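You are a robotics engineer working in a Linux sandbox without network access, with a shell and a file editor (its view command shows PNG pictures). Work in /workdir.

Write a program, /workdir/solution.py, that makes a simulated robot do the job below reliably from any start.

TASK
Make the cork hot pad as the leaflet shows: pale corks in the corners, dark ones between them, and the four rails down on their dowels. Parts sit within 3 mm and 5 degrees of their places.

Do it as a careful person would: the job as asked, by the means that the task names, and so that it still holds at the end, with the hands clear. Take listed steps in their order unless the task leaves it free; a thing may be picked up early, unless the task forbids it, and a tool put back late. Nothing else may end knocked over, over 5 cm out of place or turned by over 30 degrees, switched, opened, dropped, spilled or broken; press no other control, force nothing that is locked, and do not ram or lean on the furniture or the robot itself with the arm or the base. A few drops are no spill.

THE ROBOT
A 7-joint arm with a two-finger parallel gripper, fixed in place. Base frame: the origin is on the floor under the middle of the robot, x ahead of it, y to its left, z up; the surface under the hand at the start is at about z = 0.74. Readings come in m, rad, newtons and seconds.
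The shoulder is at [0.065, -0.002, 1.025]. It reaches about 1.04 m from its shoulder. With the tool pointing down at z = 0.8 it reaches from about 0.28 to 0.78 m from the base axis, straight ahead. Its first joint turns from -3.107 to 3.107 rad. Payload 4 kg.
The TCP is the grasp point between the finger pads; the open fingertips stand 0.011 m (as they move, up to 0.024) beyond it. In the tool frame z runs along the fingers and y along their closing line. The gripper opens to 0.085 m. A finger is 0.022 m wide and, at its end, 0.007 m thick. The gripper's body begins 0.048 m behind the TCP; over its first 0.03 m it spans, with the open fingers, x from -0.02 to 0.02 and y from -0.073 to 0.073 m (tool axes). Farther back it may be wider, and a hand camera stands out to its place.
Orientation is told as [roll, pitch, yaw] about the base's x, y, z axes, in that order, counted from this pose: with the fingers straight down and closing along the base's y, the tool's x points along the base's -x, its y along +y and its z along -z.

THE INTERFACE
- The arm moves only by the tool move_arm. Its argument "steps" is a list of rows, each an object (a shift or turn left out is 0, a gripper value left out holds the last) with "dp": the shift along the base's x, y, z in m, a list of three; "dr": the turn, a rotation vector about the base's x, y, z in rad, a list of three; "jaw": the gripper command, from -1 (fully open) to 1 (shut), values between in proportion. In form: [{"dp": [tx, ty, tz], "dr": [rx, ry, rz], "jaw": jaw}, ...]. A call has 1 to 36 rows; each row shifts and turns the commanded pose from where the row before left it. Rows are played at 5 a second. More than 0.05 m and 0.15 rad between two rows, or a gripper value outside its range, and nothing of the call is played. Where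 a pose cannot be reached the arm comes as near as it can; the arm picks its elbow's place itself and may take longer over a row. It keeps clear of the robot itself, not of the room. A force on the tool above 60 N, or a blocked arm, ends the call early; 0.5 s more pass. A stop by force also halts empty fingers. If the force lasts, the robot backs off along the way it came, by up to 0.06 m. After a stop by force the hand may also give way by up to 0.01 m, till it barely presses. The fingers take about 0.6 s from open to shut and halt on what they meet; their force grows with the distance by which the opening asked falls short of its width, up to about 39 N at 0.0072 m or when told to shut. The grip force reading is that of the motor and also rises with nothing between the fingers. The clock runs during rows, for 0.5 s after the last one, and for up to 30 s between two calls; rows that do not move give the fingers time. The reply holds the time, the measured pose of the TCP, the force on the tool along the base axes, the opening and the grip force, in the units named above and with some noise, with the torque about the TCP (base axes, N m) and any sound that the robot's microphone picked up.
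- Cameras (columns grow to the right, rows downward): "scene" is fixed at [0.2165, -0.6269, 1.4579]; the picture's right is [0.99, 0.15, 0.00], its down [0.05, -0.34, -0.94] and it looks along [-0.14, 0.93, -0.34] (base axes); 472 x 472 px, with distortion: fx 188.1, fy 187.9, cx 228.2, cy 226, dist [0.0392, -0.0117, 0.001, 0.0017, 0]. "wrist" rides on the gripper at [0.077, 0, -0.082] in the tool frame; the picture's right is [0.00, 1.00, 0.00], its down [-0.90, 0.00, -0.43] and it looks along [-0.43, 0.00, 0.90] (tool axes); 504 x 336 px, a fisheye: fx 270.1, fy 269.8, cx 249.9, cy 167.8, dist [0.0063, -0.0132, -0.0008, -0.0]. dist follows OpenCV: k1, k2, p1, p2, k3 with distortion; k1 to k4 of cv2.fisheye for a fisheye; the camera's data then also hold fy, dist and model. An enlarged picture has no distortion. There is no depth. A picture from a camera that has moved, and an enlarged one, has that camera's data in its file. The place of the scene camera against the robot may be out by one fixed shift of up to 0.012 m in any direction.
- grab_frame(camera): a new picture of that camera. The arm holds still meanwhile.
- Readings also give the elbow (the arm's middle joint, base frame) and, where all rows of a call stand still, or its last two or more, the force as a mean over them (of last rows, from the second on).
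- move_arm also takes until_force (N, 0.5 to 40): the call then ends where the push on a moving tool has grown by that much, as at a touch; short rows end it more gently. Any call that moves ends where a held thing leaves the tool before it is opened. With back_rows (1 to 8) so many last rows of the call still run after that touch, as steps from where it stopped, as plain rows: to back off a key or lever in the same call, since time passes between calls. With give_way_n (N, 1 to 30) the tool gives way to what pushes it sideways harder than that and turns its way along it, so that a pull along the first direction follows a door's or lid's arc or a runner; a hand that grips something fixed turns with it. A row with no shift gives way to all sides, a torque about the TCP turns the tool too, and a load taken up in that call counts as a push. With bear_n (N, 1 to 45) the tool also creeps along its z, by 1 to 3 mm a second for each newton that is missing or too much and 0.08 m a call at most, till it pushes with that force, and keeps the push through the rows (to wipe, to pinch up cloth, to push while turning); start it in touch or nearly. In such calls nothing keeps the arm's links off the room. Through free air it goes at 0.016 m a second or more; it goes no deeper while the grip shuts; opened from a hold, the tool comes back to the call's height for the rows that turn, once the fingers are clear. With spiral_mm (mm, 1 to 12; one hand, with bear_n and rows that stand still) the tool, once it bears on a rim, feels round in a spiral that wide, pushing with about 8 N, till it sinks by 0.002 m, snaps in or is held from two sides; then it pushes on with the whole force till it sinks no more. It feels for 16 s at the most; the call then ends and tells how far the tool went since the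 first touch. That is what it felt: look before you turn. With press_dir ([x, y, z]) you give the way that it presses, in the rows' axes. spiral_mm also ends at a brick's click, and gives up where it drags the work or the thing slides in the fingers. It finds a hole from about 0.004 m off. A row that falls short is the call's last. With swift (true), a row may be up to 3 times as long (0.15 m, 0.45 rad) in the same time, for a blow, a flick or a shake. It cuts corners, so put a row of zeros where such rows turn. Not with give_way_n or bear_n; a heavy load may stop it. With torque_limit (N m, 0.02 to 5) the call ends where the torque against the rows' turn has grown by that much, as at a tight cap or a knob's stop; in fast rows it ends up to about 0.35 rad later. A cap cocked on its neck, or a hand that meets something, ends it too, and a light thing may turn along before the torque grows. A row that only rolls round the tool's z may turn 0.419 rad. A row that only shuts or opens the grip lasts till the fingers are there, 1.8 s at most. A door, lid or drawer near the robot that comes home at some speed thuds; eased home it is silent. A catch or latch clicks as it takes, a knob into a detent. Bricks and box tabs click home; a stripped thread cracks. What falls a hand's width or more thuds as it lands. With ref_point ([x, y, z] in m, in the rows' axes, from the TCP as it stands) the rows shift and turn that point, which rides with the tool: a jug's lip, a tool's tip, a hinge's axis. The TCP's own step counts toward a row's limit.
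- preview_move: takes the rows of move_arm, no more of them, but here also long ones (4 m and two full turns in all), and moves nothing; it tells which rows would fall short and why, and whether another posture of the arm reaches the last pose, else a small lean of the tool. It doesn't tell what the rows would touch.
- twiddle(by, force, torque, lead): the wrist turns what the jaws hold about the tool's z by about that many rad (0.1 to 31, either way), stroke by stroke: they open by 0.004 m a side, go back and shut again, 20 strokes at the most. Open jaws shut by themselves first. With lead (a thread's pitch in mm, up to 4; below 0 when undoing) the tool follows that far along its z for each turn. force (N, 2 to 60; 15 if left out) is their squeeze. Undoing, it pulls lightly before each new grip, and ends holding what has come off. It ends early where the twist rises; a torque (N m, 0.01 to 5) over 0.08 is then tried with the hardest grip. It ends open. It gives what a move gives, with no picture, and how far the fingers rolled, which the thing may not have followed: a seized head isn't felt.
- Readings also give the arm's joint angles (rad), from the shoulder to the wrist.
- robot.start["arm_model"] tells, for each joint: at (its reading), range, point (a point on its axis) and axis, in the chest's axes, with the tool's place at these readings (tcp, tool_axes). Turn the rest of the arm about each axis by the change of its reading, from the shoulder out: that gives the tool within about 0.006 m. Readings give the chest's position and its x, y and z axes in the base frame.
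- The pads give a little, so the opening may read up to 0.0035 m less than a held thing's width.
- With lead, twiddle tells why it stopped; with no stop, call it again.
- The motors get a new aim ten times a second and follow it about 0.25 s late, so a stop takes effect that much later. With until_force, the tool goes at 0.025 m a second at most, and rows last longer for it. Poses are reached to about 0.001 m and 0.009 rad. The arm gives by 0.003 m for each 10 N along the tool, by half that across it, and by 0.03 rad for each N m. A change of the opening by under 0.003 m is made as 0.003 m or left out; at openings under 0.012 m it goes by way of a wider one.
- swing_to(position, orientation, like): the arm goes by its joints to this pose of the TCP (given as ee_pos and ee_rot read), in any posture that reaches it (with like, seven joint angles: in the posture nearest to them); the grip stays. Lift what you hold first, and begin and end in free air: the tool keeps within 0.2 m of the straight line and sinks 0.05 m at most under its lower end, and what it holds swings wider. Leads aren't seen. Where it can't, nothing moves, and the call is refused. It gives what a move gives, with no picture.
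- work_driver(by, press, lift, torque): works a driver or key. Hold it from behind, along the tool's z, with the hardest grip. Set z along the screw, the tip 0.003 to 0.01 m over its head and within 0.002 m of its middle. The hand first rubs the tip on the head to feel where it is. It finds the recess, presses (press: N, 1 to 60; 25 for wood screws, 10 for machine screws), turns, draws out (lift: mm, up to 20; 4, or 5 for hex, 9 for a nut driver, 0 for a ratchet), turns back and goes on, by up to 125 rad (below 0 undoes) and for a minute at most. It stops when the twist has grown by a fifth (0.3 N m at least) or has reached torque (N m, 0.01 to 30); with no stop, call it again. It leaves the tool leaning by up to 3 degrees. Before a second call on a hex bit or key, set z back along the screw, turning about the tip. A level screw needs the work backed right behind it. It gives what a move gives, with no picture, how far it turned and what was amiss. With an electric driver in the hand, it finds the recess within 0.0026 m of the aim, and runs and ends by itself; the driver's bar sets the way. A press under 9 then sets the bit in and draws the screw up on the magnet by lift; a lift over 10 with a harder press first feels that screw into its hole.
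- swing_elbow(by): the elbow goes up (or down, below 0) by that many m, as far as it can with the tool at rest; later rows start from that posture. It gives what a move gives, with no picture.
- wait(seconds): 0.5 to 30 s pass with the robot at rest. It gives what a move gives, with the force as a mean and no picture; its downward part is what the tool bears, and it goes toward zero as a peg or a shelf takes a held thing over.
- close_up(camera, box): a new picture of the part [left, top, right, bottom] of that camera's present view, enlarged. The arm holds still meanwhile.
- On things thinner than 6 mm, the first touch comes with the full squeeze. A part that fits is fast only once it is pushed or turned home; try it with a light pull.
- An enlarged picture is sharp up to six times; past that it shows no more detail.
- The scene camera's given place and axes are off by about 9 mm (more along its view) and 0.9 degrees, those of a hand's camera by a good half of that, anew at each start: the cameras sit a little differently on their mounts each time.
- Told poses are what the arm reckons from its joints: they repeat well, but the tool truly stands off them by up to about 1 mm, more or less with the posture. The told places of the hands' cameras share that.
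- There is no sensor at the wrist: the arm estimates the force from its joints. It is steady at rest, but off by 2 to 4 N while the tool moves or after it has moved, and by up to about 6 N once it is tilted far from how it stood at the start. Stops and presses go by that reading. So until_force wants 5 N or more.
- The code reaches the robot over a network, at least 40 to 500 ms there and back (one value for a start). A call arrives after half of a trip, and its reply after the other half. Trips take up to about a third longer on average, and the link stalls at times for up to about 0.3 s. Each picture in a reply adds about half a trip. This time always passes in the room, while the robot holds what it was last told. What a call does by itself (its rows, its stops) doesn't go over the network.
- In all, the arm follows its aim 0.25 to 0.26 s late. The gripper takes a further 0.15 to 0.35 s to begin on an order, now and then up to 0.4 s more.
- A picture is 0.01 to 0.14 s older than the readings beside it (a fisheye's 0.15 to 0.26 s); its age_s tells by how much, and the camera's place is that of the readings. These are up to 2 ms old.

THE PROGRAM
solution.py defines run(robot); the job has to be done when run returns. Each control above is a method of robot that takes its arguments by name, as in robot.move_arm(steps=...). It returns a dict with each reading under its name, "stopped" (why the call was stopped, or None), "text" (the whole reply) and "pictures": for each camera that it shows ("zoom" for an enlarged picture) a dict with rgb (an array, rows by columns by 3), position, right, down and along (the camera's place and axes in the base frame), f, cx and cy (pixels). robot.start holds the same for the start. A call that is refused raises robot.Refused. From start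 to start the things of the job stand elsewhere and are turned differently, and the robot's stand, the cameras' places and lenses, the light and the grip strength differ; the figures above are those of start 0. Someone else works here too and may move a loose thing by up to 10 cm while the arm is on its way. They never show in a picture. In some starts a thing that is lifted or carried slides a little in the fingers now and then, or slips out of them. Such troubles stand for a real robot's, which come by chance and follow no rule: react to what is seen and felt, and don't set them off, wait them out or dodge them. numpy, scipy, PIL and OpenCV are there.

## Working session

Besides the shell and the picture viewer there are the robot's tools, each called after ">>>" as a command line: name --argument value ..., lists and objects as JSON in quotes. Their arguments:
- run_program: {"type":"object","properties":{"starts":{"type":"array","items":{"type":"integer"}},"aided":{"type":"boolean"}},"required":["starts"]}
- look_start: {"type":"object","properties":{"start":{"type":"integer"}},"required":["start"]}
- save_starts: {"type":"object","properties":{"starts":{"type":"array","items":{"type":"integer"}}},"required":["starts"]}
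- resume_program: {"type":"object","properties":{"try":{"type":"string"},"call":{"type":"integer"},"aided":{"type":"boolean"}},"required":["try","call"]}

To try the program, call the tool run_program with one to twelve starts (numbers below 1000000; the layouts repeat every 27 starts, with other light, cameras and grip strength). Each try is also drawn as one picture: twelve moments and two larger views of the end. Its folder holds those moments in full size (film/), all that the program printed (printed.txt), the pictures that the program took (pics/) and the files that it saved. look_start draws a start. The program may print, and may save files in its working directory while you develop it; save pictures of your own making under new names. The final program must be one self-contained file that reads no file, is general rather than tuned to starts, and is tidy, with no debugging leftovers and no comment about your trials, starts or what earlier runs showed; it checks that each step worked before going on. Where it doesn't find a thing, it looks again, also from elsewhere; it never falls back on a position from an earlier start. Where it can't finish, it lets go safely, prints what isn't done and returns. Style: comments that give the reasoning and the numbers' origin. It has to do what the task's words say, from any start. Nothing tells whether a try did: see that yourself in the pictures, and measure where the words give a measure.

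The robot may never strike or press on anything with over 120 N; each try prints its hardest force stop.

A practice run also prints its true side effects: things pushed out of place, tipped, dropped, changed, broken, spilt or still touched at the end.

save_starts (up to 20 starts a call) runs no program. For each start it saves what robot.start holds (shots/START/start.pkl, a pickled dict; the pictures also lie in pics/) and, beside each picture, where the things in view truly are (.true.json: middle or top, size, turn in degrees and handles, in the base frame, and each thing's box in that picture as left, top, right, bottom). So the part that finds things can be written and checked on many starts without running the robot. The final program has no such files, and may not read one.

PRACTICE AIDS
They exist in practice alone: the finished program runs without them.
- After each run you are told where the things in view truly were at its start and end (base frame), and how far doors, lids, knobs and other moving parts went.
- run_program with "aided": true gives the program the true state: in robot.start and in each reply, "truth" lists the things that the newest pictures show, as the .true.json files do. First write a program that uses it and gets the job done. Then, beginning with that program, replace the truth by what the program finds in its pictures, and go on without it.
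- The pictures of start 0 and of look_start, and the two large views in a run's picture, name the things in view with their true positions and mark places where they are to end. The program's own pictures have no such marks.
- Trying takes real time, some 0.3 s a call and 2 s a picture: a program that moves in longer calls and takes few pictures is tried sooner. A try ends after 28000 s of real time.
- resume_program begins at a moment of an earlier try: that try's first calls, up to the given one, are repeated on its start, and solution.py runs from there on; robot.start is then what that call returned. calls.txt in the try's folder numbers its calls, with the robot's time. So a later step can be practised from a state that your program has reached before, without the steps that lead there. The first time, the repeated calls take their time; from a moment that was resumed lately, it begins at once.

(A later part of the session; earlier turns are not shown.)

```bash
cd /workdir && cat src/h_job.py
```

```text
# --------------------------------------------------------------------------------------- the job

TOUCH = 8.0                  # newtons that end a move down; the force reading is off by up to 4
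STIFFNESS = 2300.0           # newtons a metre under a fingertip that presses; the arm alone has 3300


class Job:
    """The steps of the assembly, each with its check."""

    def __init__(self, robot):
        self.arm = Arm(robot)
        self.bench = Bench(robot, self.arm)
        self.taken = None        # the part last taken, as it lay, and how it was reached
        self.hole_mark = 0.0     # where a held rail's far hole was seen as it was gripped

    # ---- taking and letting go

    def holds(self, grip):
        """The pads give by up to 3.5 mm; empty fingers close by the whole squeeze."""
        return -0.0055 < self.arm.opening - grip.width < 0.003

    def check_hold(self):
        if self.bench.held and not self.holds(self.taken[1].grip):
            print(f"A {name_of(self.bench.held)} has slipped out of the fingers.")
            DEBUG("lost", self, self.bench.look(), None)
            self.bench.held = None
            raise Dropped

    def rise(self, opening=None, rest=0):
        """Goes straight up to the height for travelling."""
        above = hover_over(self.bench, self.arm.aim, self.arm.opening)
        self.arm.move(above, opening=opening, step=0.015, rest=rest)
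        self.check_hold()

    def let_go(self, opening):
        """Draws the fingers back along their length first, so that a leaning one lifts nothing."""
        self.check_hold()
        self.arm.set_fingers(opening)
        self.bench.held = None
        back = self.arm.aim.nudged([0, 0, -0.02, 0, 0, 0])
        self.arm.move(back, hover_over(self.bench, back, opening), step=0.015, rest=0)

    def holds_toppled_rail(self):
        """On its side a rail is 2 mm narrower, and the opening repeats to 0.2 mm."""
        return self.taken[1].grip is BY_TOP and self.arm.opening < (RAIL_W + RAIL_H) / 2

    def approach(self, part, grip):
        """Goes over a part and looks at it again from there. Gives the way to reach it, or None."""
        bench = self.bench
        reach = plan_pick(bench, part, grip)
        for _ in range(3):
            if reach is None or not bench.travel(hover_over(bench, reach.tool, grip.width), reach.opening):
                break
            view = bench.look()
            if bench.base_is_gone(view):
                bench.refind_base()
            bench.note_parts(view)
            reach = plan_pick(bench, part, grip) if part in bench.loose else None
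            if (reach and np.linalg.norm(hover_over(bench, reach.tool, grip.width).p - self.arm.aim.p) < 0.012
                    and turn_needed(self.arm, reach.tool) < 0.2):
                return reach
        return None

    def take(self, part, grip):
        """Lifts a part. True if it is in the hand."""
        arm, bench = self.arm, self.bench
        reach = self.approach(part, grip)
        if reach is None:
            return False
        arm.move(hover_over(bench, reach.tool, grip.width).raised(-0.015), opening=reach.opening, rest=2)
        arm.move(reach.tool, step=0.005, until_force=TOUCH)
        if arm.pose.p[2] < reach.tool.p[2] + 0.0015 + grip.slack:
            arm.set_fingers(grip.width - SQUEEZE)
            DEBUG("gripped", self, part, reach)
            if self.holds(grip):
                self.note_grip(part, reach)
                self.rise()
                return True
            arm.set_fingers(reach.opening)
        print(f"A grip on a {name_of(part)} has missed.")
        DEBUG("take failed", self, part, reach)
        self.rise()
        return False

    def note_grip(self, part, reach):
        """Works out how a part sits in the hand. The pads centre it between them."""
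        bench = self.bench
        # A cork is the same however it is rolled, so it counts as upright in the hand.
        roll = yaw_and_lean(reach.tool)[1] * (reach.grip is BY_ENDS)
        pose = reach.tool.inverse() @ part.pose.swung(roll, part.pose.p)
        if reach.grip is BY_TOP:
            view = bench.look()
            pose = Pose(view.tool.local(part.pose.p) * [1, 0, 1], pose.R)
            self.hole_mark = far_hole(view, view.tool @ pose)
            DEBUG("mark", None, mm(self.hole_mark), mm(pose.p - reach.tool.local(part.pose.p)))
        bench.held, self.taken = Part(part.kind, pose, astray=part.astray), (part, reach)
        bench.loose.remove(part)

    def set_down(self):
        """Lays the held part on the nearest bare table that suits; failing that, where it was."""
        bench, (part, reach), toppled = self.bench, self.taken, self.holds_toppled_rail()
        opening = RAIL_W + 0.002 if toppled else reach.opening
        tool, pose = plan_set_down(bench, part.pose, opening, toppled) or (reach.tool, part.pose)
        bench.travel(hover_over(bench, tool, reach.grip.width))
        self.check_hold()
        # A leaning rail has to stand on its edge when it is let go; from the air it swings back.
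        self.arm.move(tool.raised(-0.003 if toppled else 0.0003), step=0.005, until_force=TOUCH)
        DEBUG("laid", None, mm(self.arm.pose.p - tool.p), (toppled, self.arm.force))
        self.let_go(opening)
        bench.loose.append(Part(part.kind, pose, part.failures + 1))
        DEBUG("shifted", self, part, reach)

    def shift(self, part):
        """Moves a part to where it lies free. True if it was taken up. A cork's flanks forgive
        more than its ends, which are only tried now and then, or if nothing else will do."""
        grips = [grip for grip in ((BY_SIDES,) if part.kind == "rail" else (BY_FLANKS, BY_FLANKS, BY_ENDS))
                 if plan_pick(self.bench, part, grip)]
        taken = bool(grips) and self.take(part, grips[part.failures % len(grips)])
        if taken:
            self.set_down()
        return taken

    def fetch(self, seat):
        """Gets a part for this seat into the hand: the handiest one, or one that is first freed."""
        bench, grip = self.bench, seating_grip(seat)
        lines = [0.1, 0.22, -0.02]       # along which to look again, in front of the base's middle
        for _ in range(16):
            parts = [part for part in bench.loose if part.kind == seat.kind and part.failures < 8]
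            if not parts:
                if not lines:
                    break
                bench.survey(lines.pop(0))
                continue
            plans = [(part, plan_pick(bench, part, grip)) for part in parts]
            plans = [(reach.cost + np.linalg.norm(part.pose.p - bench.base.at(seat.pose.p)) + part.failures, part)
                     for part, reach in plans if reach]
            if plans:
                part = min(plans, key=lambda plan: plan[0])[1]
                if self.take(part, grip):
                    return
            else:
                # None can be taken as it lies, so one is moved, or else a neighbour that hems it in.
                part = min(parts, key=lambda part: part.failures)
                gaps = {other: other.shape.distance(other.pose.local(part.spine())).min() for other in bench.loose}
                for other in sorted(gaps, key=gaps.get):
                    if gaps[other] > 0.045 or self.shift(other):
                        break
            part.failures += 1
        raise Trouble(f"no {name_of(seat)} could be found and taken")

    # ---- touching

    def touch(self, body, force=TOUCH, along=0.0, rub=0.0):
        """Presses on a body in the base with shut fingers, if asked rubbing it round by so much.
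        Gives how far above its due height its top was felt."""
        arm, bench = self.arm, self.bench
        top = plan_touch(bench, body, along)
        if top is None:
            raise Trouble("the base is out of reach")
        bench.travel(hover_over(bench, top, 0.0), 0.0)
        arm.move(top.raised(0.016), rest=0)
        arm.move(top.raised(-force / STIFFNESS - 0.003), step=0.003, until_force=force)
        if rub:
            self.wiggle(arm.aim.raised(-0.002), rub)
        height = arm.pose.p[2] - top.p[2]
        DEBUG("touched", self, mm(height), force)
        self.rise()
        return height

    def wiggle(self, about, radius, *onward):
        """Takes the tool once round a small level ring."""
        ring = [about.shifted(radius * heading(angle)) for angle in np.arange(11) * np.pi / 5]
        self.arm.move(about, *ring, about, *onward, rest=2)

    def press_home(self, seat):
        """Feels whether a part is down in this seat. A loose rail slides down by itself; one that
        stands high, by no more than its dowels' 14 mm and some tilt, is pushed and rubbed over
        each dowel in turn. The heights that pass lie well within the 3 mm that the job allows."""
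        height = self.touch(seat.body)
        for force in (15, 25) if seat.kind == "rail" else ():
            if 0.0015 < height < 0.0175:
                for end in (-1, 1):
                    self.touch(seat.body, force, end * HOLE_OFFSET, rub=0.0015)
                height = self.touch(seat.body)
        return -0.0025 < height < (0.0015 if seat.kind == "rail" else 0.002)

    # ---- the base

    def feel_height(self):
        """Pictures leave the table's height in doubt by a millimetre; a touch on the tile does not."""
        for _ in range(3):
            self.bench.look_over_base()
            height = self.touch(TILE)
            if abs(height) < 0.003:
                return self.bench.correct_height(height)
        raise Trouble("the base's tile was not felt where it was seen")

    def bring_into_reach(self, seat):
        """Draws the base toward the robot, by no more than this seat needs."""
        arm, bench = self.arm, self.bench
        for _ in range(7):
            toward, in_hand = -bench.base.R[:, 1], held_squarely(seat)
            needed = next((pull for pull in np.arange(0, 0.2, 0.002)
                           if plan_seating(bench, seat, in_hand, bench.base.shifted(toward * pull))), None)
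            if needed == 0:
                return
            hook = needed and plan_hook(bench)
            if not hook:
                break
            pull, (tool, lean) = needed + 0.003, hook
            shape, pose = lane(bench, pull)
            for part in [part for part in bench.loose if shape.distance(pose.local(part.spine())).min() < 0.025]:
                self.shift(part)
            bench.travel(hover_over(bench, tool, HOOK_OPENING), HOOK_OPENING)
            # From here too little of the base is in sight to measure it, but a move would show.
            if bench.base_is_gone(bench.look()):
                bench.refind_base()
                continue
            print(f"Drawing the base {1000 * pull:.0f} mm nearer, to reach the seat of a {name_of(seat)}.")
            # The leaning fingers meet an upper edge, 8 mm above their tips.
            end = tool.shifted(toward * (pull + HOOK_GAP - 0.008 * np.tan(lean)))
            if arm.move(tool, step=0.005, until_force=TOUCH):
                arm.move(end, step=0.005, until_force=20)
                bench.base = bench.base.shifted(toward * max(pull - (end.p - arm.pose.p) @ toward, 0))
                arm.move(arm.aim.shifted(-toward * 0.005), rest=0)
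            self.rise()
            DEBUG("drawn", self, bench.look(), (pull, lean))
            bench.tidy_views = bench.look_over_base()
        raise Trouble("the base could not be brought into reach")

    # ---- seating

    def bring_over(self, seat):
        """Carries the held part over its seat and looks at the base from there. Gives the way to
        let it go; None if the base keeps moving or has left the reach. If this view is too poor
        to tell, one from elsewhere has to show that the base has stayed."""
        bench, has_stayed = self.bench, False
        for _ in range(5):
            reach = plan_seating(bench, seat, bench.held.pose)
            if reach is None:
                break
            bench.travel(hover_over(bench, reach.tool, reach.grip.width))
            self.check_hold()
            view, known = bench.look(), bench.base
            sure = bench.track_base(view)
            DEBUG("hover", self, view, (sure, seat.pose, bench.held.pose))
            if not sure and not has_stayed:
                bench.refind_base()
                has_stayed = np.linalg.norm(bench.base.p - known.p) < 0.003
            elif np.linalg.norm(bench.base.p - known.p) < 0.008:
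                return plan_seating(bench, seat, bench.held.pose)
        return None

    def seat_cork(self, seat):
        """A cork that has gone down between the walls can only roll to the middle of its pocket."""
        arm, bench = self.arm, self.bench
        reach = self.bring_over(seat)
        if reach is None:
            return
        arm.move(reach.tool.raised(0.02), rest=0)
        self.check_hold()
        arm.move(reach.tool, step=0.005, until_force=TOUCH)
        DEBUG("down", self, seat.pose, reach)
        self.check_hold()
        if (arm.pose @ bench.held.pose).p[2] - CORK_R - bench.table < WALL_TOP - 0.001:
            self.let_go(reach.opening)
        else:
            self.rise()

    def seat_rail(self, seat):
        """Lines the held rail up with its dowels from just above, and hooks it on. One that has
        slid or tipped in the fingers stays there, to be laid down and taken afresh."""
        arm, bench = self.arm, self.bench
        for _ in range(3):
            reach = self.bring_over(seat)
            if reach is None:
                return
            arm.move(reach.tool.raised(0.012), step=0.01, rest=2)
            arm.settle()
            self.check_hold()
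            view = bench.look()
            slid = abs(far_hole(view, view.tool @ bench.held.pose) - self.hole_mark)
            DEBUG("slid", self, view, mm(slid))
            bench.track_base(view)
            reach = plan_seating(bench, seat, bench.held.pose)
            if reach and slid < 0.001 and self.catch_dowels(seat, reach):
                return self.let_go(reach.opening)
            self.rise()
            if slid >= 0.001:
                print("A rail has slid in the fingers.")
                return

    def catch_dowels(self, seat, reach):
        """Lowers the held rail until its holes have caught both dowels, whose chamfers forgive
        1.1 mm. A rail that stands on them holds the tool over 2 mm too high; it is then moved
        round under a light push until it drops. Neighbouring rails leave it half a millimetre
        and stand higher than the dowels, so it passes their tops a little to the side."""
        arm, bench = self.arm, self.bench
        underside = (reach.tool @ bench.held.pose).p[2] - RAIL_H / 2 - bench.table
        meeting = reach.tool.raised(DOWEL_TOP - underside)
        caught = meeting.raised(-min(0.003, DOWEL_TOP - underside))
        aside = np.zeros(3)
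        for other in bench.seated:
            if other.kind == "rail" and abs(other.pose.R[:, 0] @ seat.pose.R[:, 0]) < 0.5:
                # Its end abuts the one neighbour, and the other one's end abuts its inner side.
                at_end = seat.pose.local(other.pose.p)[0] < 0
                aside += bench.base.R @ seat.pose.R @ ([0.0013, 0, 0] if at_end else [0, -0.0013, 0])
        arm.move(meeting.shifted(aside).raised(0.004), step=0.005, rest=1)
        arm.move(meeting.shifted(aside).raised(0.0002), step=0.002, rest=1)
        arm.move(meeting.shifted(0.15 * aside), caught, step=0.001, rest=2)
        for radius in (0.0012, 0.0016, 0.0022, None):
            DEBUG("down", self, seat.pose, Reach(caught, 0, None, 0))
            self.check_hold()
            high = arm.pose.p[2] - caught.p[2]
            if high < 0.0011:
                return arm.move(reach.tool, step=0.002, rest=1)
            if radius:
                self.wiggle(caught.raised(max(high - 0.002, 0)), radius, caught)
        return False

    # ---- the whole

    def advance(self, seat):
        """Takes a stray part off the base if there is one; else tries to fill this seat."""
        bench = self.bench
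        stray = next((part for part in bench.loose if part.astray), None)
        if stray is not None:
            self.shift(stray)
            return
        self.bring_into_reach(seat)
        self.fetch(seat)
        if not self.holds_toppled_rail():
            (self.seat_rail if seat.kind == "rail" else self.seat_cork)(seat)
        if bench.held:
            self.set_down()
        elif self.press_home(seat):
            bench.seated.append(seat)
        else:
            print(f"A {name_of(seat)} is not down in its seat.")

    def trace_last_part(self):
        """Finds out where the part that last left the hand has come to rest: in a seat of its
        kind, astray on the base, or on the table."""
        bench, kind = self.bench, self.taken[0].kind
        failures = max([part.failures + 1 for part in bench.loose if part.astray], default=0)
        bench.loose = [part for part in bench.loose if not part.astray]
        views = bench.look_over_base()
        part = bench.newcomer(views, kind)
        if part is None:
            return
        free = [seat for seat in SEATS if seat not in bench.seated and seat.shape is part.shape]
        seat = min(free, key=lambda seat: part.misfit(bench.base @ seat.pose))
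        misfit = part.misfit(bench.base @ seat.pose)
        DEBUG("misfit", None, mm(misfit), seat.kind)
        # This near to a free seat, only a touch tells whether the part is in it or on its rim.
        if misfit < (0.02 if kind == "rail" else 0.012) and self.press_home(seat):
            if seat.kind == kind:
                bench.seated.append(seat)
                return
            part.pose = bench.base @ seat.pose
        part.failures = failures
        bench.loose.append(part)
        for view, _ in views:
            bench.note_parts(view)

    def fill(self, seat):
        """Works on until this seat is filled and nothing lies astray on the base."""
        bench = self.bench
        for _ in range(14):
            try:
                self.advance(seat)
            except Dropped:
                self.rise()
            if seat not in bench.seated:
                self.trace_last_part()
            if not any(part.astray for part in bench.loose):
                bench.tidy_views = bench.look_over_base()
                if seat in bench.seated:
                    return
        raise Trouble(f"a {name_of(seat)} would not go into its place")

    def do(self):
        """The whole job, in the leaflet's order."""
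        bench = self.bench
        bench.find_room(bench.calibrate() + bench.survey())
        self.feel_height()
        DEBUG("surveyed", self, None, None)
        for _ in range(3):
            bench.tidy_views = bench.look_over_base()
            for seat in SEATS:
                if seat not in bench.seated:
                    self.fill(seat)
            # Later steps may have disturbed earlier ones, so every part gets a last light press.
            bench.seated = [seat for seat in SEATS if self.press_home(seat)]
            if len(bench.seated) == len(SEATS):
                return
        raise Trouble("parts did not stay in their places")

    def withdraw(self):
        """Lays down what is in the hand, and takes the open hand up and toward the robot."""
        try:
            if self.bench.held:
                self.rise()
                self.set_down()
        except Dropped:
            pass
        self.rise(MAX_OPENING, rest=3)
        self.arm.move(self.arm.aim.shifted(0.04 * (UP - heading(self.arm.azimuth(self.arm.aim.p)))))


def name_of(part):
    return "rail" if part.kind == "rail" else f"{part.kind} cork"


def run(robot):
    job = Job(robot)
    try:
        job.do()
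        print("The hot pad is assembled.")
    except (Trouble, robot.Refused) as trouble:
        missing = [name_of(seat) for seat in SEATS if seat not in job.bench.seated]
        print(f"Not finished: {trouble}. Still missing:",
              ", ".join(f"{missing.count(name)} x {name}" for name in sorted(set(missing))) or "the last check")
    finally:
        job.withdraw()
```

```bash
cd /workdir && cat src/g_plan.py dbg.py
```

```text
# -------------------------------------------------------------------------------------- planning

TRAVEL = 0.06                # fingertips over the table: a held part then clears the seated corks by 15 mm
SQUEEZE = 0.009              # asked of the fingers beyond a part's width; 7.2 mm give the full force
PLAYS = (0.016, 0.01, 0.007, 0.0045)     # by how much the open fingers may stand wider than a part
RIGHTING = np.radians(53)    # a rail on its side falls onto its underside once it leans by over 42 degrees
HOOK_GAP, HOOK_OPENING = 0.008, 0.05     # how the fingers stand behind the plate to draw it nearer


@dataclass(frozen=True)
class Grip:
    """A way to hold a part from above."""
    width: float
    cover: float             # how far the fingertips reach down past its top
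    slack: float             # by how much less will still do
    yaw: float               # the tool's, against the part's
    lean: float              # the most that the tool may lean about its closing line
    roll: float              # and about the part's length, which the part may follow as it is gripped


# The pockets leave no room beside a cork, so it is held by its ends, just short of its axis. A
# rail is held by its top third, since the fingers have to stop above the seated corks. The other
# two grips only serve to move a part to where it can be taken so. A part out of plumb reach or
# close to a wall is taken with the tool leaning; a radian still keeps the hand's body off the table.
BY_ENDS = Grip(CORK_LEN, 0.0095, 0.003, np.pi / 2, 1.0, 0.0)
BY_TOP = Grip(RAIL_W, 0.0055, 0.0, 0.0, 0.0, 0.0)
BY_FLANKS = Grip(2 * CORK_R, 0.018, 0.006, 0.0, 1.0, 0.5)
BY_SIDES = Grip(RAIL_W, 0.017, 0.012, 0.0, 0.9, 0.35)


def seating_grip(part):
    """The grip in which a part can be put into its seat."""
    return BY_TOP if part.kind == "rail" else BY_ENDS


@dataclass(frozen=True)
class Reach:
    """A pose of the tool at a part, and how wide the fingers stand there when they do not hold."""
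    tool: Pose
    opening: float
    grip: Grip
    cost: float              # in radians of lean, or what counts as much


def hover_over(bench, tool, width):
    """The tool raised to where it travels: higher than usual while something lies on the base."""
    height = TRAVEL + 0.025 * any(part and part.astray for part in bench.loose + [bench.held])
    return tool.raised(max(bench.table + height - tool.at([0, 0, tip_depth(width)])[2], 0.01))


def leaned_to_suit(bench, tool, about, axis, limit, opening):
    """The tool leaned about an axis, either way, until the arm reaches it and the pose above it
    with room for the hand. Gives the pose and its lean, or None."""
    arm, points = bench.arm, hand_points(opening)
    for lean, way in product(np.arange(0, limit + 1e-6, 0.01), (1, -1)):
        pose = tool.swung(axis * way * lean, about)
        in_reach = arm.can_take(pose) and arm.can_take(hover_over(bench, pose, opening))
        if in_reach and bench.has_room(pose.at(points)):
            return pose, lean
    return None


def turn_needed(arm, pose):
    """How far the tool has to turn to get to this pose."""
    return abs(arm.winding(pose)[0] - arm.winding(arm.aim)[0])


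def ways_round(bench, part, grip, lowest, cost):
    """The openings and heights at which the fingers go round a part and clear all else by 1.5 mm,
    about what a sighting and the arm are off together. Wide and low fingers forgive more; narrow
    or high ones fit between close neighbours."""
    ways, cost = [], cost + 0.04 * turn_needed(bench.arm, lowest)
    for play, rise in product(PLAYS, np.arange(0, grip.slack + 1e-6, 0.0015)):
        tool = lowest.raised(rise)
        points = np.vstack([tool.at(hand_points(grip.width + extra)) for extra in (0, play)])
        gap = min(bench.gap(points, but=part), 0.004)
        if gap > 0.0015 and points[:, 2].min() > bench.table + 0.0015 and bench.has_room(points):
            height_cost = 0.45 * (rise / max(grip.slack, 0.001)) ** 2
            ways.append(Reach(tool, grip.width + play, grip, cost + height_cost - 25 * play - 60 * gap))
    return ways


def plan_pick(bench, part, grip):
    """The best way to bring the open fingers round a part, or None. A rail that is only to be
    moved may be taken off its middle."""
    pose = part.pose
    depth = tip_depth(grip.width) - grip.cover + part.shape.half[2]
    options = []
    offsets = (0.0, -0.035, 0.035, -0.065, 0.065) if grip is BY_SIDES else (0.0,)
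    for flip, along in product((0, np.pi), offsets):
        middle = pose.at([along, 0, 0])
        upright = tool_pose(middle + UP * depth, pose.yaw + grip.yaw + flip)
        leaned = []
        for roll in np.unique(np.linspace(-grip.roll, grip.roll, 11)):
            rolled = upright.swung(roll * heading(pose.yaw), middle)
            found = leaned_to_suit(bench, rolled, middle, rolled.R[:, 1], grip.lean, grip.width + PLAYS[-1])
            if found:
                # A roll may turn the part in the fingers, so it costs more than a lean.
                leaned.append((found[0], found[1] + 3 * abs(roll) + 20 * abs(along)))
        for tool, cost in sorted(leaned, key=lambda entry: entry[1]):
            ways = ways_round(bench, part, grip, tool, cost)
            if ways:
                options += ways
                break
    return min(options, key=lambda reach: reach.cost, default=None)


def held_squarely(seat):
    """The pose in the tool of a part for this seat that has been taken as planned."""
    grip = seating_grip(seat)
    return tool_pose(UP * (tip_depth(grip.width) - grip.cover + seat.shape.half[2]), grip.yaw).inverse()


def plan_seating(bench, seat, in_hand, base=None):
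    """Where the tool lets go of a part over its seat: as low as the fingers can go. in_hand is
    the part's pose in the tool. Out of plumb reach a cork is leaned, but a rail is not: its
    inner finger would meet the corks before the holes had caught the dowels. Given a pose for
    the base, it only tells whether the seat would be in reach there."""
    target, grip, options = (base or bench.base) @ seat.pose, seating_grip(seat), []
    opening = grip.width + 0.005     # enough to free the part; there is little room beside it
    # A cork leans about its own axis at no cost, and end down only a little.
    tangential = abs(target.R[:, 0] @ heading(bench.arm.azimuth(target.p))) < 0.7
    axis, limit = (target.R[:, 0], 0.25) if tangential else (target.R[:, 1], 0.1)
    for flip in (target, target @ quarter_turn(2)):
        found = leaned_to_suit(bench, flip @ in_hand.inverse(), target.p, axis, limit * (grip is BY_ENDS), opening)
        if found is None:
            continue
        tool, lean = found
        points = np.vstack([tool.at(hand_points(width)) for width in (grip.width, opening)])
        for rise in np.arange(0.0005, 0.03, 0.0005):
            if base or bench.gap(points + UP * rise) > 0.0007:
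                cost = 3 * lean + 0.04 * turn_needed(bench.arm, tool) + 20 * rise
                options.append(Reach(tool.raised(rise), opening, grip, cost))
                break
    return min(options, key=lambda reach: reach.cost, default=None)


def plan_touch(bench, body, along):
    """The tool with its shut fingertips on top of a body in the base, along it from its middle."""
    shape, pose = body[0], bench.base @ body[1]
    point = pose.at([along, 0, shape.half[2]])
    tools, crosswise = [], np.cross(heading(bench.arm.azimuth(point)), UP)
    for flip in (0, np.pi):
        tool = tool_pose(point + UP * tip_depth(0), pose.yaw + flip)
        found = leaned_to_suit(bench, tool, point, crosswise, 0.3, 0.0)
        if found:
            tools.append(found[0].raised(point[2] - found[0].at(hand_points(0))[:, 2].min()))
    return min(tools, key=lambda tool: turn_needed(bench.arm, tool), default=None)


def plan_hook(bench):
    """The tool with both fingers just behind the plate, between its dowels, 2 mm over the table.
    If the leaflet leaves no room there, they stand likewise on the plate, behind the pockets' wall."""
    for back, floor in ((PLATE_HALF, 0.0), (FIELD_HALF, PLATE_TOP)):
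        edge = bench.base.at([0, back + HOOK_GAP, floor + 0.002])
        tool = tool_pose(edge + FINGER_WIDTH / 2 * bench.base.R[:, 1] + UP * tip_depth(HOOK_OPENING),
                         bench.base.yaw - np.pi / 2)
        found = leaned_to_suit(bench, tool, edge, bench.base.R[:, 0], 0.55, HOOK_OPENING)
        if found and bench.gap(found[0].at(hand_points(HOOK_OPENING))) > 0:
            return found
    return None


def lane(bench, length):
    """The block of room that the base passes through when drawn so far toward the robot."""
    middle = Pose.flat([0, -PLATE_HALF - length / 2, 0.01], 0)
    return Shape.block(2 * PLATE_HALF, length, TILE_TOP), bench.base @ middle


def plan_set_down(bench, near, opening, toppled):
    """The tool's pose and the held part's at the nearest bare table where that can be taken for
    seating, or None. The lane in front of the base stays free. A toppled rail is laid down
    crosswise to the arm and leaning toward the robot, so that it falls upright."""
    arm, held, (shape, pose) = bench.arm, bench.held, lane(bench, 0.05)
    ticks = np.arange(-0.4, 0.401, 0.015)
    spots = level_grid(ticks, ticks).reshape(-1, 3) + [*near.p[:2], bench.table + held.shape.half[2]]
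    hand = hand_points(opening)
    for spot in sorted(spots, key=lambda spot: np.linalg.norm(spot - near.p)):
        azimuth, distance = arm.azimuth(spot), np.linalg.norm((spot - arm.shoulder)[:2])
        part = Part(held.kind, Pose.flat(spot, near.yaw + toppled * wrap(azimuth + np.pi / 2 - near.yaw, np.pi)))
        spine = part.spine()
        # Well within plumb reach and the table, and with room for an open finger on either side.
        if (distance > 0.67 or any(border.local(spine)[:, 0].min() < 0.05 for border in bench.borders)
                or shape.distance(pose.local(spine)).min() < 0.03 or bench.room(spine) < 0.04
                or bench.gap(spine) < 0.038):
            continue
        tool = (part.pose @ held.pose.inverse()).swung(toppled * RIGHTING * np.cross(heading(azimuth), UP), spot)
        tool = tool.raised(bench.table - tool.at(held.pose.at(held.shape.corners))[:, 2].min())
        if (arm.can_take(tool) and bench.gap(tool.at(hand)) > 0.005 and bench.room(tool.at(hand)) > 0.01
                and plan_pick(bench, part, seating_grip(part))):
            return tool, part.pose
    return None



# ---- development hooks
import pickle, traceback
LOG = []; LINES = []; LAST = {}
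class Spy:
    def __init__(s, r): s._r = r; s.start = r.start; s.Refused = r.Refused
    def __getattr__(s, n):
        f = getattr(s._r, n)
        def g(**k):
            out = f(**k); LAST['n'] = LAST.get('n', 0) + 1; LAST['t'] = out.get('time_s') or LAST.get('t'); LAST['opening'] = out.get('opening', LAST.get('opening'))
            if out.get('pictures'): LAST['pic'] = list(out['pictures'].values())[0]; LOG.append(dict(tag='pic', n=LAST['n'], pic=LAST['pic'], opening=LAST.get('opening'), truth=out.get('truth')))
            if out.get('stopped'): say('stop', n, str(out['stopped'])[:150])
            if 'hud' in out.get('text', ''): say('sound', out['text'][-200:])
            return out
        return g
import re
def say(*a): LINES.append(re.sub(r'(\.\d\d\d)\d+', r'\1', re.sub(r'np\.\w+64\(([^)]*)\)', r'\1', f"{LAST.get('n')} t{LAST.get('t')} " + ' '.join(str(x) for x in a))))
def mm(v): return np.round(np.asarray(v) * 1e3, 1).tolist()
def DEBUG(tag, job=None, a=None, b=None):
    if job is None: return say(tag, a, b)
    A, B = job.arm, getattr(job, "bench", job)
    e = dict(tag=tag, n=LAST.get("n"), obstacles=[(s.half, q.p, q.R) for s, q in B.obstacles], borders=[(b.p, b.R) for b in B.borders], mount=B.mount, camera_at=np.median(B.camera_places, 0), base=(B.base.p, B.base.R), opening=A.opening, seated=[(p.kind, p.pose.p, p.pose.R) for p in B.seated], loose=[(p.kind, p.pose.p, p.pose.R) for p in B.loose])
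    if isinstance(a, View): e['pic'] = LAST['pic']
    if tag in ('gripped', 'take failed', 'shifted'):
        say(tag, a.kind, mm(B.base.local(a.pose.p)), 'w', mm(b.grip.width), 'lean', round(float(np.linalg.norm(yaw_and_lean(b.tool)[1])), 2), 'play', mm(b.opening - b.grip.width), 'open', mm(A.opening), 'F', A.force, 'err', mm(A.pose.p - b.tool.p))
    elif tag == 'down': say(tag, mm(a.p), 'tip', mm(A.pose.at([0, 0, tip_depth(A.opening)])[2] - B.table), 'lean', round(float(np.linalg.norm(yaw_and_lean(b.tool)[1])), 2), 'err', mm(A.pose.p - b.tool.p), 'F', A.force, 'open', mm(A.opening))
    elif tag == 'touched': say(tag, a, b, 'F', A.force)
    elif tag in ('lost', 'drawn'): say(tag, b, mm(B.base.local(A.pose.p)), mm(A.opening))
    elif tag == 'hover': say(tag, b[0], mm(B.base.p), round(np.degrees(B.base.yaw), 2)); e['seat'] = (b[1].p, b[1].R); e['in_hand'] = (b[2].p, b[2].R)
    elif tag == 'slid': say(tag, b)
    elif tag == 'change':
        e['pairs'] = [[(v.n, q.p, q.R) for v, q in vs] for vs in b]; e['kind'] = a[0]; e['found'] = a[1] and (a[1].p, a[1].R)
        say(tag, a[0], round(float(a[2]), 2), *([mm(a[1].p), round(np.degrees(a[1].yaw)), round(np.degrees(np.arcsin(a[1].R[2, 0])))] if a[1] else []))
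    elif tag == 'rail in hand': d = b[0].inverse() @ b[1]; say(tag, mm(d.p), np.degrees(turn_vector(d.R)).round(2), round(b[2], 2))
    elif tag == 'surveyed': say(tag, mm(np.median(B.camera_places, 0)), mm(np.std(B.camera_places, 0)), mm(B.mount), mm(B.base.p), sorted(p.kind[0] for p in B.loose), [mm(B.base.local(q.p)[:2]) for q in B.borders])
    elif tag in ('after', 'rail low', 'end'): e['seat'] = b and (b.p, b.R)
    else: say(tag, a, b)
    LOG.append(e)
_look = Bench.look
def look(self):
    v = _look(self); v.n = LAST['n']; return v
Bench.look = look
_run = run
def run(robot):
    try: _run(Spy(robot))
    except Exception: say(traceback.format_exc()); print(LINES[-1][-300:])
    finally:
        pickle.dump(LOG, open('log.pkl', 'wb')); open('log.txt', 'w').write('\n'.join(LINES) + '\n')
```

```bash
cd /workdir && cat src/f_bench.py; sed -n '/^22[0-9] /,/^25[0-9] /p' runs/035_start133/log.txt | cut -c1-220 | head -50
```

```text
# ----------------------------------------------------------------------------------- the bench

def hand_points(opening):
    """Points on the fingers, close enough together to meet a dowel, and on the hand's bulk."""
    t = np.linspace(0, 1, 7)[:, None, None]
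    fingers = []
    for sections in finger_sections(opening):
        levels = np.vstack([sections[:3], sections[2] + t[1:] * (sections[3] - sections[2])])
        for left, right in ((levels[:, 0], levels[:, 2]), (levels[:, 1], levels[:, 3])):
            fingers.append((left + t * (right - left)).reshape(-1, 3))
        fingers.append(sections[4:].reshape(-1, 3))
    camera = box_corners(0.022, 0.025, -0.024, 0.024) + CAMERA_AT
    wrist = [circle(0.05, (0, 0, z), 12) for z in (-0.06, -0.31)]
    wrist_camera = box_corners(0.02, 0.047, -0.19, -0.155) + [0.06, 0, 0]
    return np.vstack(fingers + wrist + [camera, wrist_camera])


class Bench:
    """What is known of the table: the base, what is seated in it, the loose parts and the room."""

    def __init__(self, robot, arm):
        self.robot, self.arm = robot, arm
        self.camera_places = []  # in the tool's frame, as told with each picture
        self.mount = np.zeros(6)
        self.base = None
        self.seated = []         # the seats that have been filled
        self.loose = []
        self.held = None         # a part, posed in the tool's frame
        self.obstacles = []      # the leaflet and the walls, as (shape, pose) pairs
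        self.borders = []        # of the table
        self.tidy_views = None   # the last pair of pictures in which nothing lay astray on the base

    @property
    def table(self):
        return TABLE_GUESS if self.base is None else self.base.p[2]

    def look(self):
        picture = self.robot.grab_frame(camera="wrist")["pictures"]["wrist"]
        self.camera_places.append(self.arm.pose.local(picture["position"]))
        return View(picture, np.median(self.camera_places, 0), self.mount, self.arm.opening)

    def in_hand(self, view):
        return [] if self.held is None else [(self.held.shape, view.tool @ self.held.pose)]

    # ---- room to move

    def assembly(self):
        """The base and what is seated in it, as (shape, pose) pairs on the table."""
        return [(shape, self.base @ pose) for shape, pose in BASE_BLOCKS + [part.body for part in self.seated]]

    def gap(self, points, but=None):
        """The least distance from points to anything that stands on the table, but one part."""
        bodies = self.assembly() + [part.body for part in self.loose if part is not but]
        middle = points[points[:, 2].argmin()]
        return min([shape.distance(pose.local(points)).min() for shape, pose in bodies
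                    if np.linalg.norm(pose.p - middle) < shape.half[0] + 0.15], default=1.0)

    def room(self, points):
        """The least distance from points to the leaflet and to walls."""
        return min([shape.distance(pose.local(points)).min() for shape, pose in self.obstacles], default=1.0)

    def has_room(self, points):
        """The leaflet and the walls are seen where they meet the table, so the margin kept from
        them grows with the height: from 4 mm down there to 8 mm at the hand's body."""
        low = points[:, 2] < self.table + 0.05
        return self.room(points) > 0.004 and self.room(points[~low]) > 0.008

    def travel(self, goal, opening=None):
        """Takes the tool to a pose through the free air above the parts; gently, if it holds one.
        Where turning on the way would bring the hand too near the leaflet or a wall, it turns
        nearer to the open table in front of the base."""
        arm, start = self.arm, self.arm.aim
        points, step = hand_points(max(opening or 0, arm.opening)), 0.04
        if self.held:
            points, step = np.vstack([points, self.held.pose.at(self.held.shape.corners)]), 0.025
        needed = min(0.012, self.room(start.at(points)) - 0.001, self.room(goal.at(points)) - 0.001)
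        routes = [[goal]]
        if self.obstacles:
            hub = self.base.at([0, -0.14, max(start.p[2], goal.p[2]) - self.table])
            for share in (0.25, 0.5, 1.0):
                for end in (start, goal):
                    via = end.p + share * (hub - end.p)
                    routes.append([Pose(via, start.R), Pose(via, goal.R), goal])
        for route in routes:
            poses = [pose for a, b in zip([start] + route, route) for pose in arm.between(a, b)]
            if all(self.room(pose.at(points)) >= needed for pose in poses):
                break
        arrived = arm.move(*route, opening=opening, step=step, rest=2)
        if arrived:
            arm.raise_elbow()
            arm.settle()
        return arrived

    def view_from(self, target, yaw, pitch, distance, across=0.0, down=-0.12):
        """A picture in which target lies at this distance and bearing from the camera; None if the
        hand cannot get there. The bearing is given as tangents, to the picture's right and down."""
        rotation = about_z(yaw) @ turn([0, pitch, 0]) @ DOWN
        sight = rotation @ CAMERA_AXES @ unit(np.array([across, down, 1.0]))
        pose = Pose(target - distance * sight - rotation @ CAMERA_AT, rotation)
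        pose = self.arm.leaned_into_reach(pose, target)
        if pose is None or not self.arm.can_take(pose) or self.room(pose.at(hand_points(MAX_OPENING))) < 0.01:
            return None
        return self.look() if self.travel(pose, None if self.held else MAX_OPENING) else None

    # ---- the base

    def find_base(self):
        """Looks for the base from high up, turning the hand where it is until it comes in sight,
        and takes it for the base only if its pockets are seen from nearer by."""
        arm = self.arm
        perch = np.r_[arm.aim.p[:2], self.table + 0.27]
        azimuth = arm.azimuth(perch)
        for turned in (None, -1.6, -2.6, -0.6, -3.6, -4.6):
            if turned is not None and not arm.swing(tool_pose(perch, azimuth + turned)):
                continue
            hint = search_base(self.look(), self.table)
            if hint is None or np.linalg.norm((hint.p - arm.shoulder)[:2]) > 0.9:
                continue
            bearing = arm.azimuth(hint.p)
            near = tool_pose(np.r_[hint.p[:2] - 0.1 * heading(bearing)[:2], perch[2]], bearing - np.pi / 2)
            near = arm.leaned_into_reach(near, hint.p)
            if near is None or not arm.swing(near):
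                continue
            arm.move(opening=MAX_OPENING, rest=3)
            view = self.look()
            base = search_base(view, self.table)
            if base is not None:
                # The outline is square; only the dividers tell which way the corks are to lie.
                turns = [base @ quarter_turn(quarter) for quarter in range(4)]
                turns = [pose for pose in turns if pose.R[:, 1] @ heading(bearing) > 0]
                base = max(turns, key=lambda pose: divider_contrast(view, pose))
                if divider_contrast(view, base) > 0.1:
                    return Pose(np.r_[base.p[:2], self.table], base.R)
        raise Trouble("the base was not found")

    def calibrate(self):
        """Finds the base, the table's height and the camera's mount. Three yaws show where the
        camera sits round the tool's axis, pitches and distances show heights, and shifts across
        the picture its roll. A single view that disagrees is left out; if more do, the base was
        moved meanwhile. Views that agree fit over 0.7 of their edges, others below 0.4."""
        stations = ((1, 0, 0.16, 0.4), (1, 0, 0.16, -0.4),
                    (0, 0.3, 0.28, 0), (0, 0, 0.17, 0.35), (0, -0.3, 0.2, -0.2),
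                    (2, 0, 0.16, 0.35), (2, 0.3, 0.16, -0.3), (2, -0.3, 0.28, 0))
        for _ in range(3):
            base = self.find_base()
            tile = base.p + UP * TILE_TOP
            views = [self.view_from(tile, base.yaw - quarters * np.pi / 2, pitch, distance, across)
                     for quarters, pitch, distance, across in stations]
            views = [view for view in views if view is not None]
            if len(views) < 5:
                continue
            _, base, supports = calibrate(views, base)
            agreeing = [view for view, support in zip(views, supports) if support > 0.55]
            if len(agreeing) >= max(5, len(views) - 1) and np.median(supports) > 0.8:
                self.mount, self.base, _ = calibrate(agreeing, base)
                return agreeing
        raise Trouble("the camera could not be calibrated on the base")

    def correct_height(self, by):
        """Pictures give the camera's height over the base well, but not how much of it is the
        mount's. So what a touch adds to the base's height, it adds to the camera's too."""
        self.base = self.base.raised(by)
        self.mount = self.mount - np.r_[by * CAMERA_AXES[2], 0, 0, 0]
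        for part in self.loose:
            part.pose = part.pose.raised(by)

    def clear_of_parts(self, view):
        """The mask of where no part hides the base."""
        return view.without([(seat.shape, self.base @ seat.pose) for seat in self.seated] + self.in_hand(view)
                            + [part.body for part in self.loose if part.astray])

    def base_is_gone(self, view):
        """True if a picture, from however far aside, shows bare table in the plate's place: at
        over a tenth of the points of a ring that lies 12 mm within its edges."""
        pixels = view.project(self.base.at(circle(PLATE_HALF - 0.012, UP * PLATE_TOP, 40)))
        shown = view.shows(pixels, view.without([(TILE[0], self.base @ TILE[1])]))
        DEBUG("side", None, shown.sum(), (shown & ~view.is_warm(view.colours(pixels))).sum())
        return (shown & ~view.is_warm(view.colours(pixels))).sum() > 4

    def track_base(self, view, least=0.7):
        """Brings the base up to date from a picture taken above it. False if that is not sure."""
        clear = self.clear_of_parts(view)
        pose, trace, support = fit_base(view, self.base, clear)
        if support < 0.8:
            # Guesses 6 mm apart leave no place near by outside the 4 mm that a fit draws in from.
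            ticks = np.linspace(-0.012, 0.012, 5)
            fits = [fit_base(view, self.base.shifted([x, y, 0]), clear) for x in ticks for y in ticks]
            pose, trace, support = max(fits, key=lambda found: found[2])
        DEBUG("track", None, (trace.visible, round(support, 2), round(trace.firmness(pose, 0.0008, PLATE_HALF), 1)), (mm(self.base.local(pose.p)), round(np.degrees(pose.yaw - self.base.yaw), 2)))
        # The tile alone has a firmness of about 0.5, and gives the yaw to a fifth of a degree.
        sure = trace.visible > 50 and support > least and trace.firmness(pose, 0.0008, PLATE_HALF) > 0.25
        if sure:
            self.base = pose
        return sure

    def look_over_base(self):
        """Two pictures of the whole base from above, 0.19 m apart, each with the base's pose.
        Half of its edges have to fit: a part that has fallen on the tile hides up to a third."""
        for _ in range(3):
            views = [self.view_from(self.base.p + UP * WALL_TOP, self.base.yaw - np.pi / 2, 0.2, 0.28, across, -0.2)
                     for across in (0.35, -0.35)]
            if all(view and self.track_base(view, 0.5) for view in views):
                return [(view, self.base) for view in views]
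            self.refind_base()
        raise Trouble("the base could not be looked over")

    def refind_base(self):
        """Looks for a base that has been moved. It keeps its height, and its sides their names.
        The first look is from afar, the second from near by and past whatever the hand holds."""
        for quarters, pitch, across in ((1, 0.2, 0.35), (0, 0.3, -0.35), (2, 0.3, 0.35), (1, 0.0, -0.35)):
            yaw = self.base.yaw - quarters * np.pi / 2
            view = self.view_from(self.base.p, yaw, pitch, 0.35, across)
            if view is None:
                continue
            chart = Chart(view, self.table + RAIL_H, 0.003, view.without(self.in_hand(view)), slant=1.6)
            known = self.base
            for found in chart.candidates(PLATE, known.yaw + np.radians(np.arange(-44, 45, 2)), 0.4, 2):
                self.base = Pose.flat([*found.p[:2], self.table], known.yaw + wrap(found.yaw - known.yaw))
                view = self.view_from(self.base.p + UP * TILE_TOP, yaw, 0.0, 0.19, across, -0.2)
                if view is not None and self.track_base(view):
                    return
                self.base = known
        raise Trouble("the base was moved and not found again")

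    # ---- the loose parts

    def note_parts(self, view):
        """Takes in the parts that a picture shows, and forgets those where it shows bare table."""
        seen = spot_parts(view, self.table, self.assembly())
        for part in list(self.loose):
            pixels = view.project(part.spine())
            gone = (view.shows(pixels) & ~view.is_warm(view.colours(pixels))).mean() > 0.3
            again = [new for new in seen if new.overlaps(part) or part.overlaps(new)]
            if again and again[0].kind == part.kind:
                part.pose, part.astray = again[0].pose, False
                seen.remove(again[0])
            elif part.kind == "rail" and not gone:
                # The end of a rail that is only partly in sight may pass for a dark cork.
                seen = [new for new in seen if new not in again]
            elif again or gone:
                self.loose.remove(part)
        self.loose += seen

    def survey(self, reach=0.1):
        """Looks over the table on both sides of the base, along a line reach in front of it.
        The camera is 0.3 m up, and its line of sight 0.33 rad off the tool's axis. The last view
        is pitched, so that the hand stays well short of what may stand to the left."""
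        views = []
        for x, pitch in ((0.46, 0.15), (0.26, 0.0), (0.08, 0.0), (-0.08, 0.0), (-0.15, 0.2)):
            target = self.base.at([x - 0.3 * np.tan(0.33 + pitch), -reach, 0])
            view = self.view_from(target, self.base.yaw - np.pi, -pitch, 0.3 / np.cos(0.33 + pitch))
            if view is not None:
                views.append(view)
                self.note_parts(view)
        return views

    def find_room(self, views):
        """Notes the table's borders. One to a side may be a wall; the one in front is open."""
        for quarters, across in ((0, (-0.18, 0.1)), (2, (-0.1, 0.18)), (3, (-0.25, 0.25))):
            border = table_border(views, self.base @ quarter_turn(quarters), np.arange(*across, 0.003))
            if border is not None:
                self.borders.append(border)
                if quarters != 3:
                    self.obstacles.append((Shape.block(1, 3, 3), border.nudged([-0.5, 0, 0, 0, 0, 0])))
        leaflet = find_leaflet(views, self.base)
        if leaflet is not None:
            self.obstacles.append(leaflet)

    def newcomer(self, views, kind):
        """The part that has come to lie on or near the base since it was last seen tidy, or None."""
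        known = [part.body for part in self.loose]
        changes = [Change(before, after, known) for before, after in zip(self.tidy_views, views)]
        pose, share = explain_change(changes, RAIL if kind == "rail" else CORK, relief(self.seated))
        DEBUG("change", self, (kind, pose, share), (self.tidy_views, views))
        # A part scores 0.7 to 1, as less or more of it is in sight; shadows and grain up to 0.4.
        return Part(kind, self.base @ pose, astray=True) if share > 0.45 else None

226 t1616.2 side 4 0
229 t1624.0 gripped rail [-269.8, -70.5, 8.0] w 18.0 lean 0.0 play 16.0 open 17.8 F [-1.53 -0.76  1.28] err [0.7, -0.4, 1.2]
230 t1624.0 mark -0.1 [0.8, -0.0, 1.3]
239 t1648.0 side 0 0
241 t1653.4 stop move_arm stopped in row 8: the force on the tool changed by as much as was asked; the commanded pose now lies on the row's line, as far along as the tool got
241 t1653.4 take failed rail [-270.1, -72.9, 8.0] w 18.0 lean 0.0 play 16.0 open 33.9 F [-0.3 -1.4  1.8] err [1.2, 1.4, 6.7]
244 t1656.4 side 0 0
246 t1661.9 stop move_arm stopped in row 8: the force on the tool changed by as much as was asked; the commanded pose now lies on the row's line, as far along as the tool got
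246 t1661.9 take failed rail [-270.1, -72.9, 8.0] w 18.0 lean 0.0 play 16.0 open 33.9 F [-1.9 -1.5  2. ] err [-0.5, 0.4, 6.7]
249 t1665.0 side 0 0
251 t1670.4 stop move_arm stopped in row 8: the force on the tool changed by as much as was asked; the commanded pose now lies on the row's line, as far along as the tool got
```

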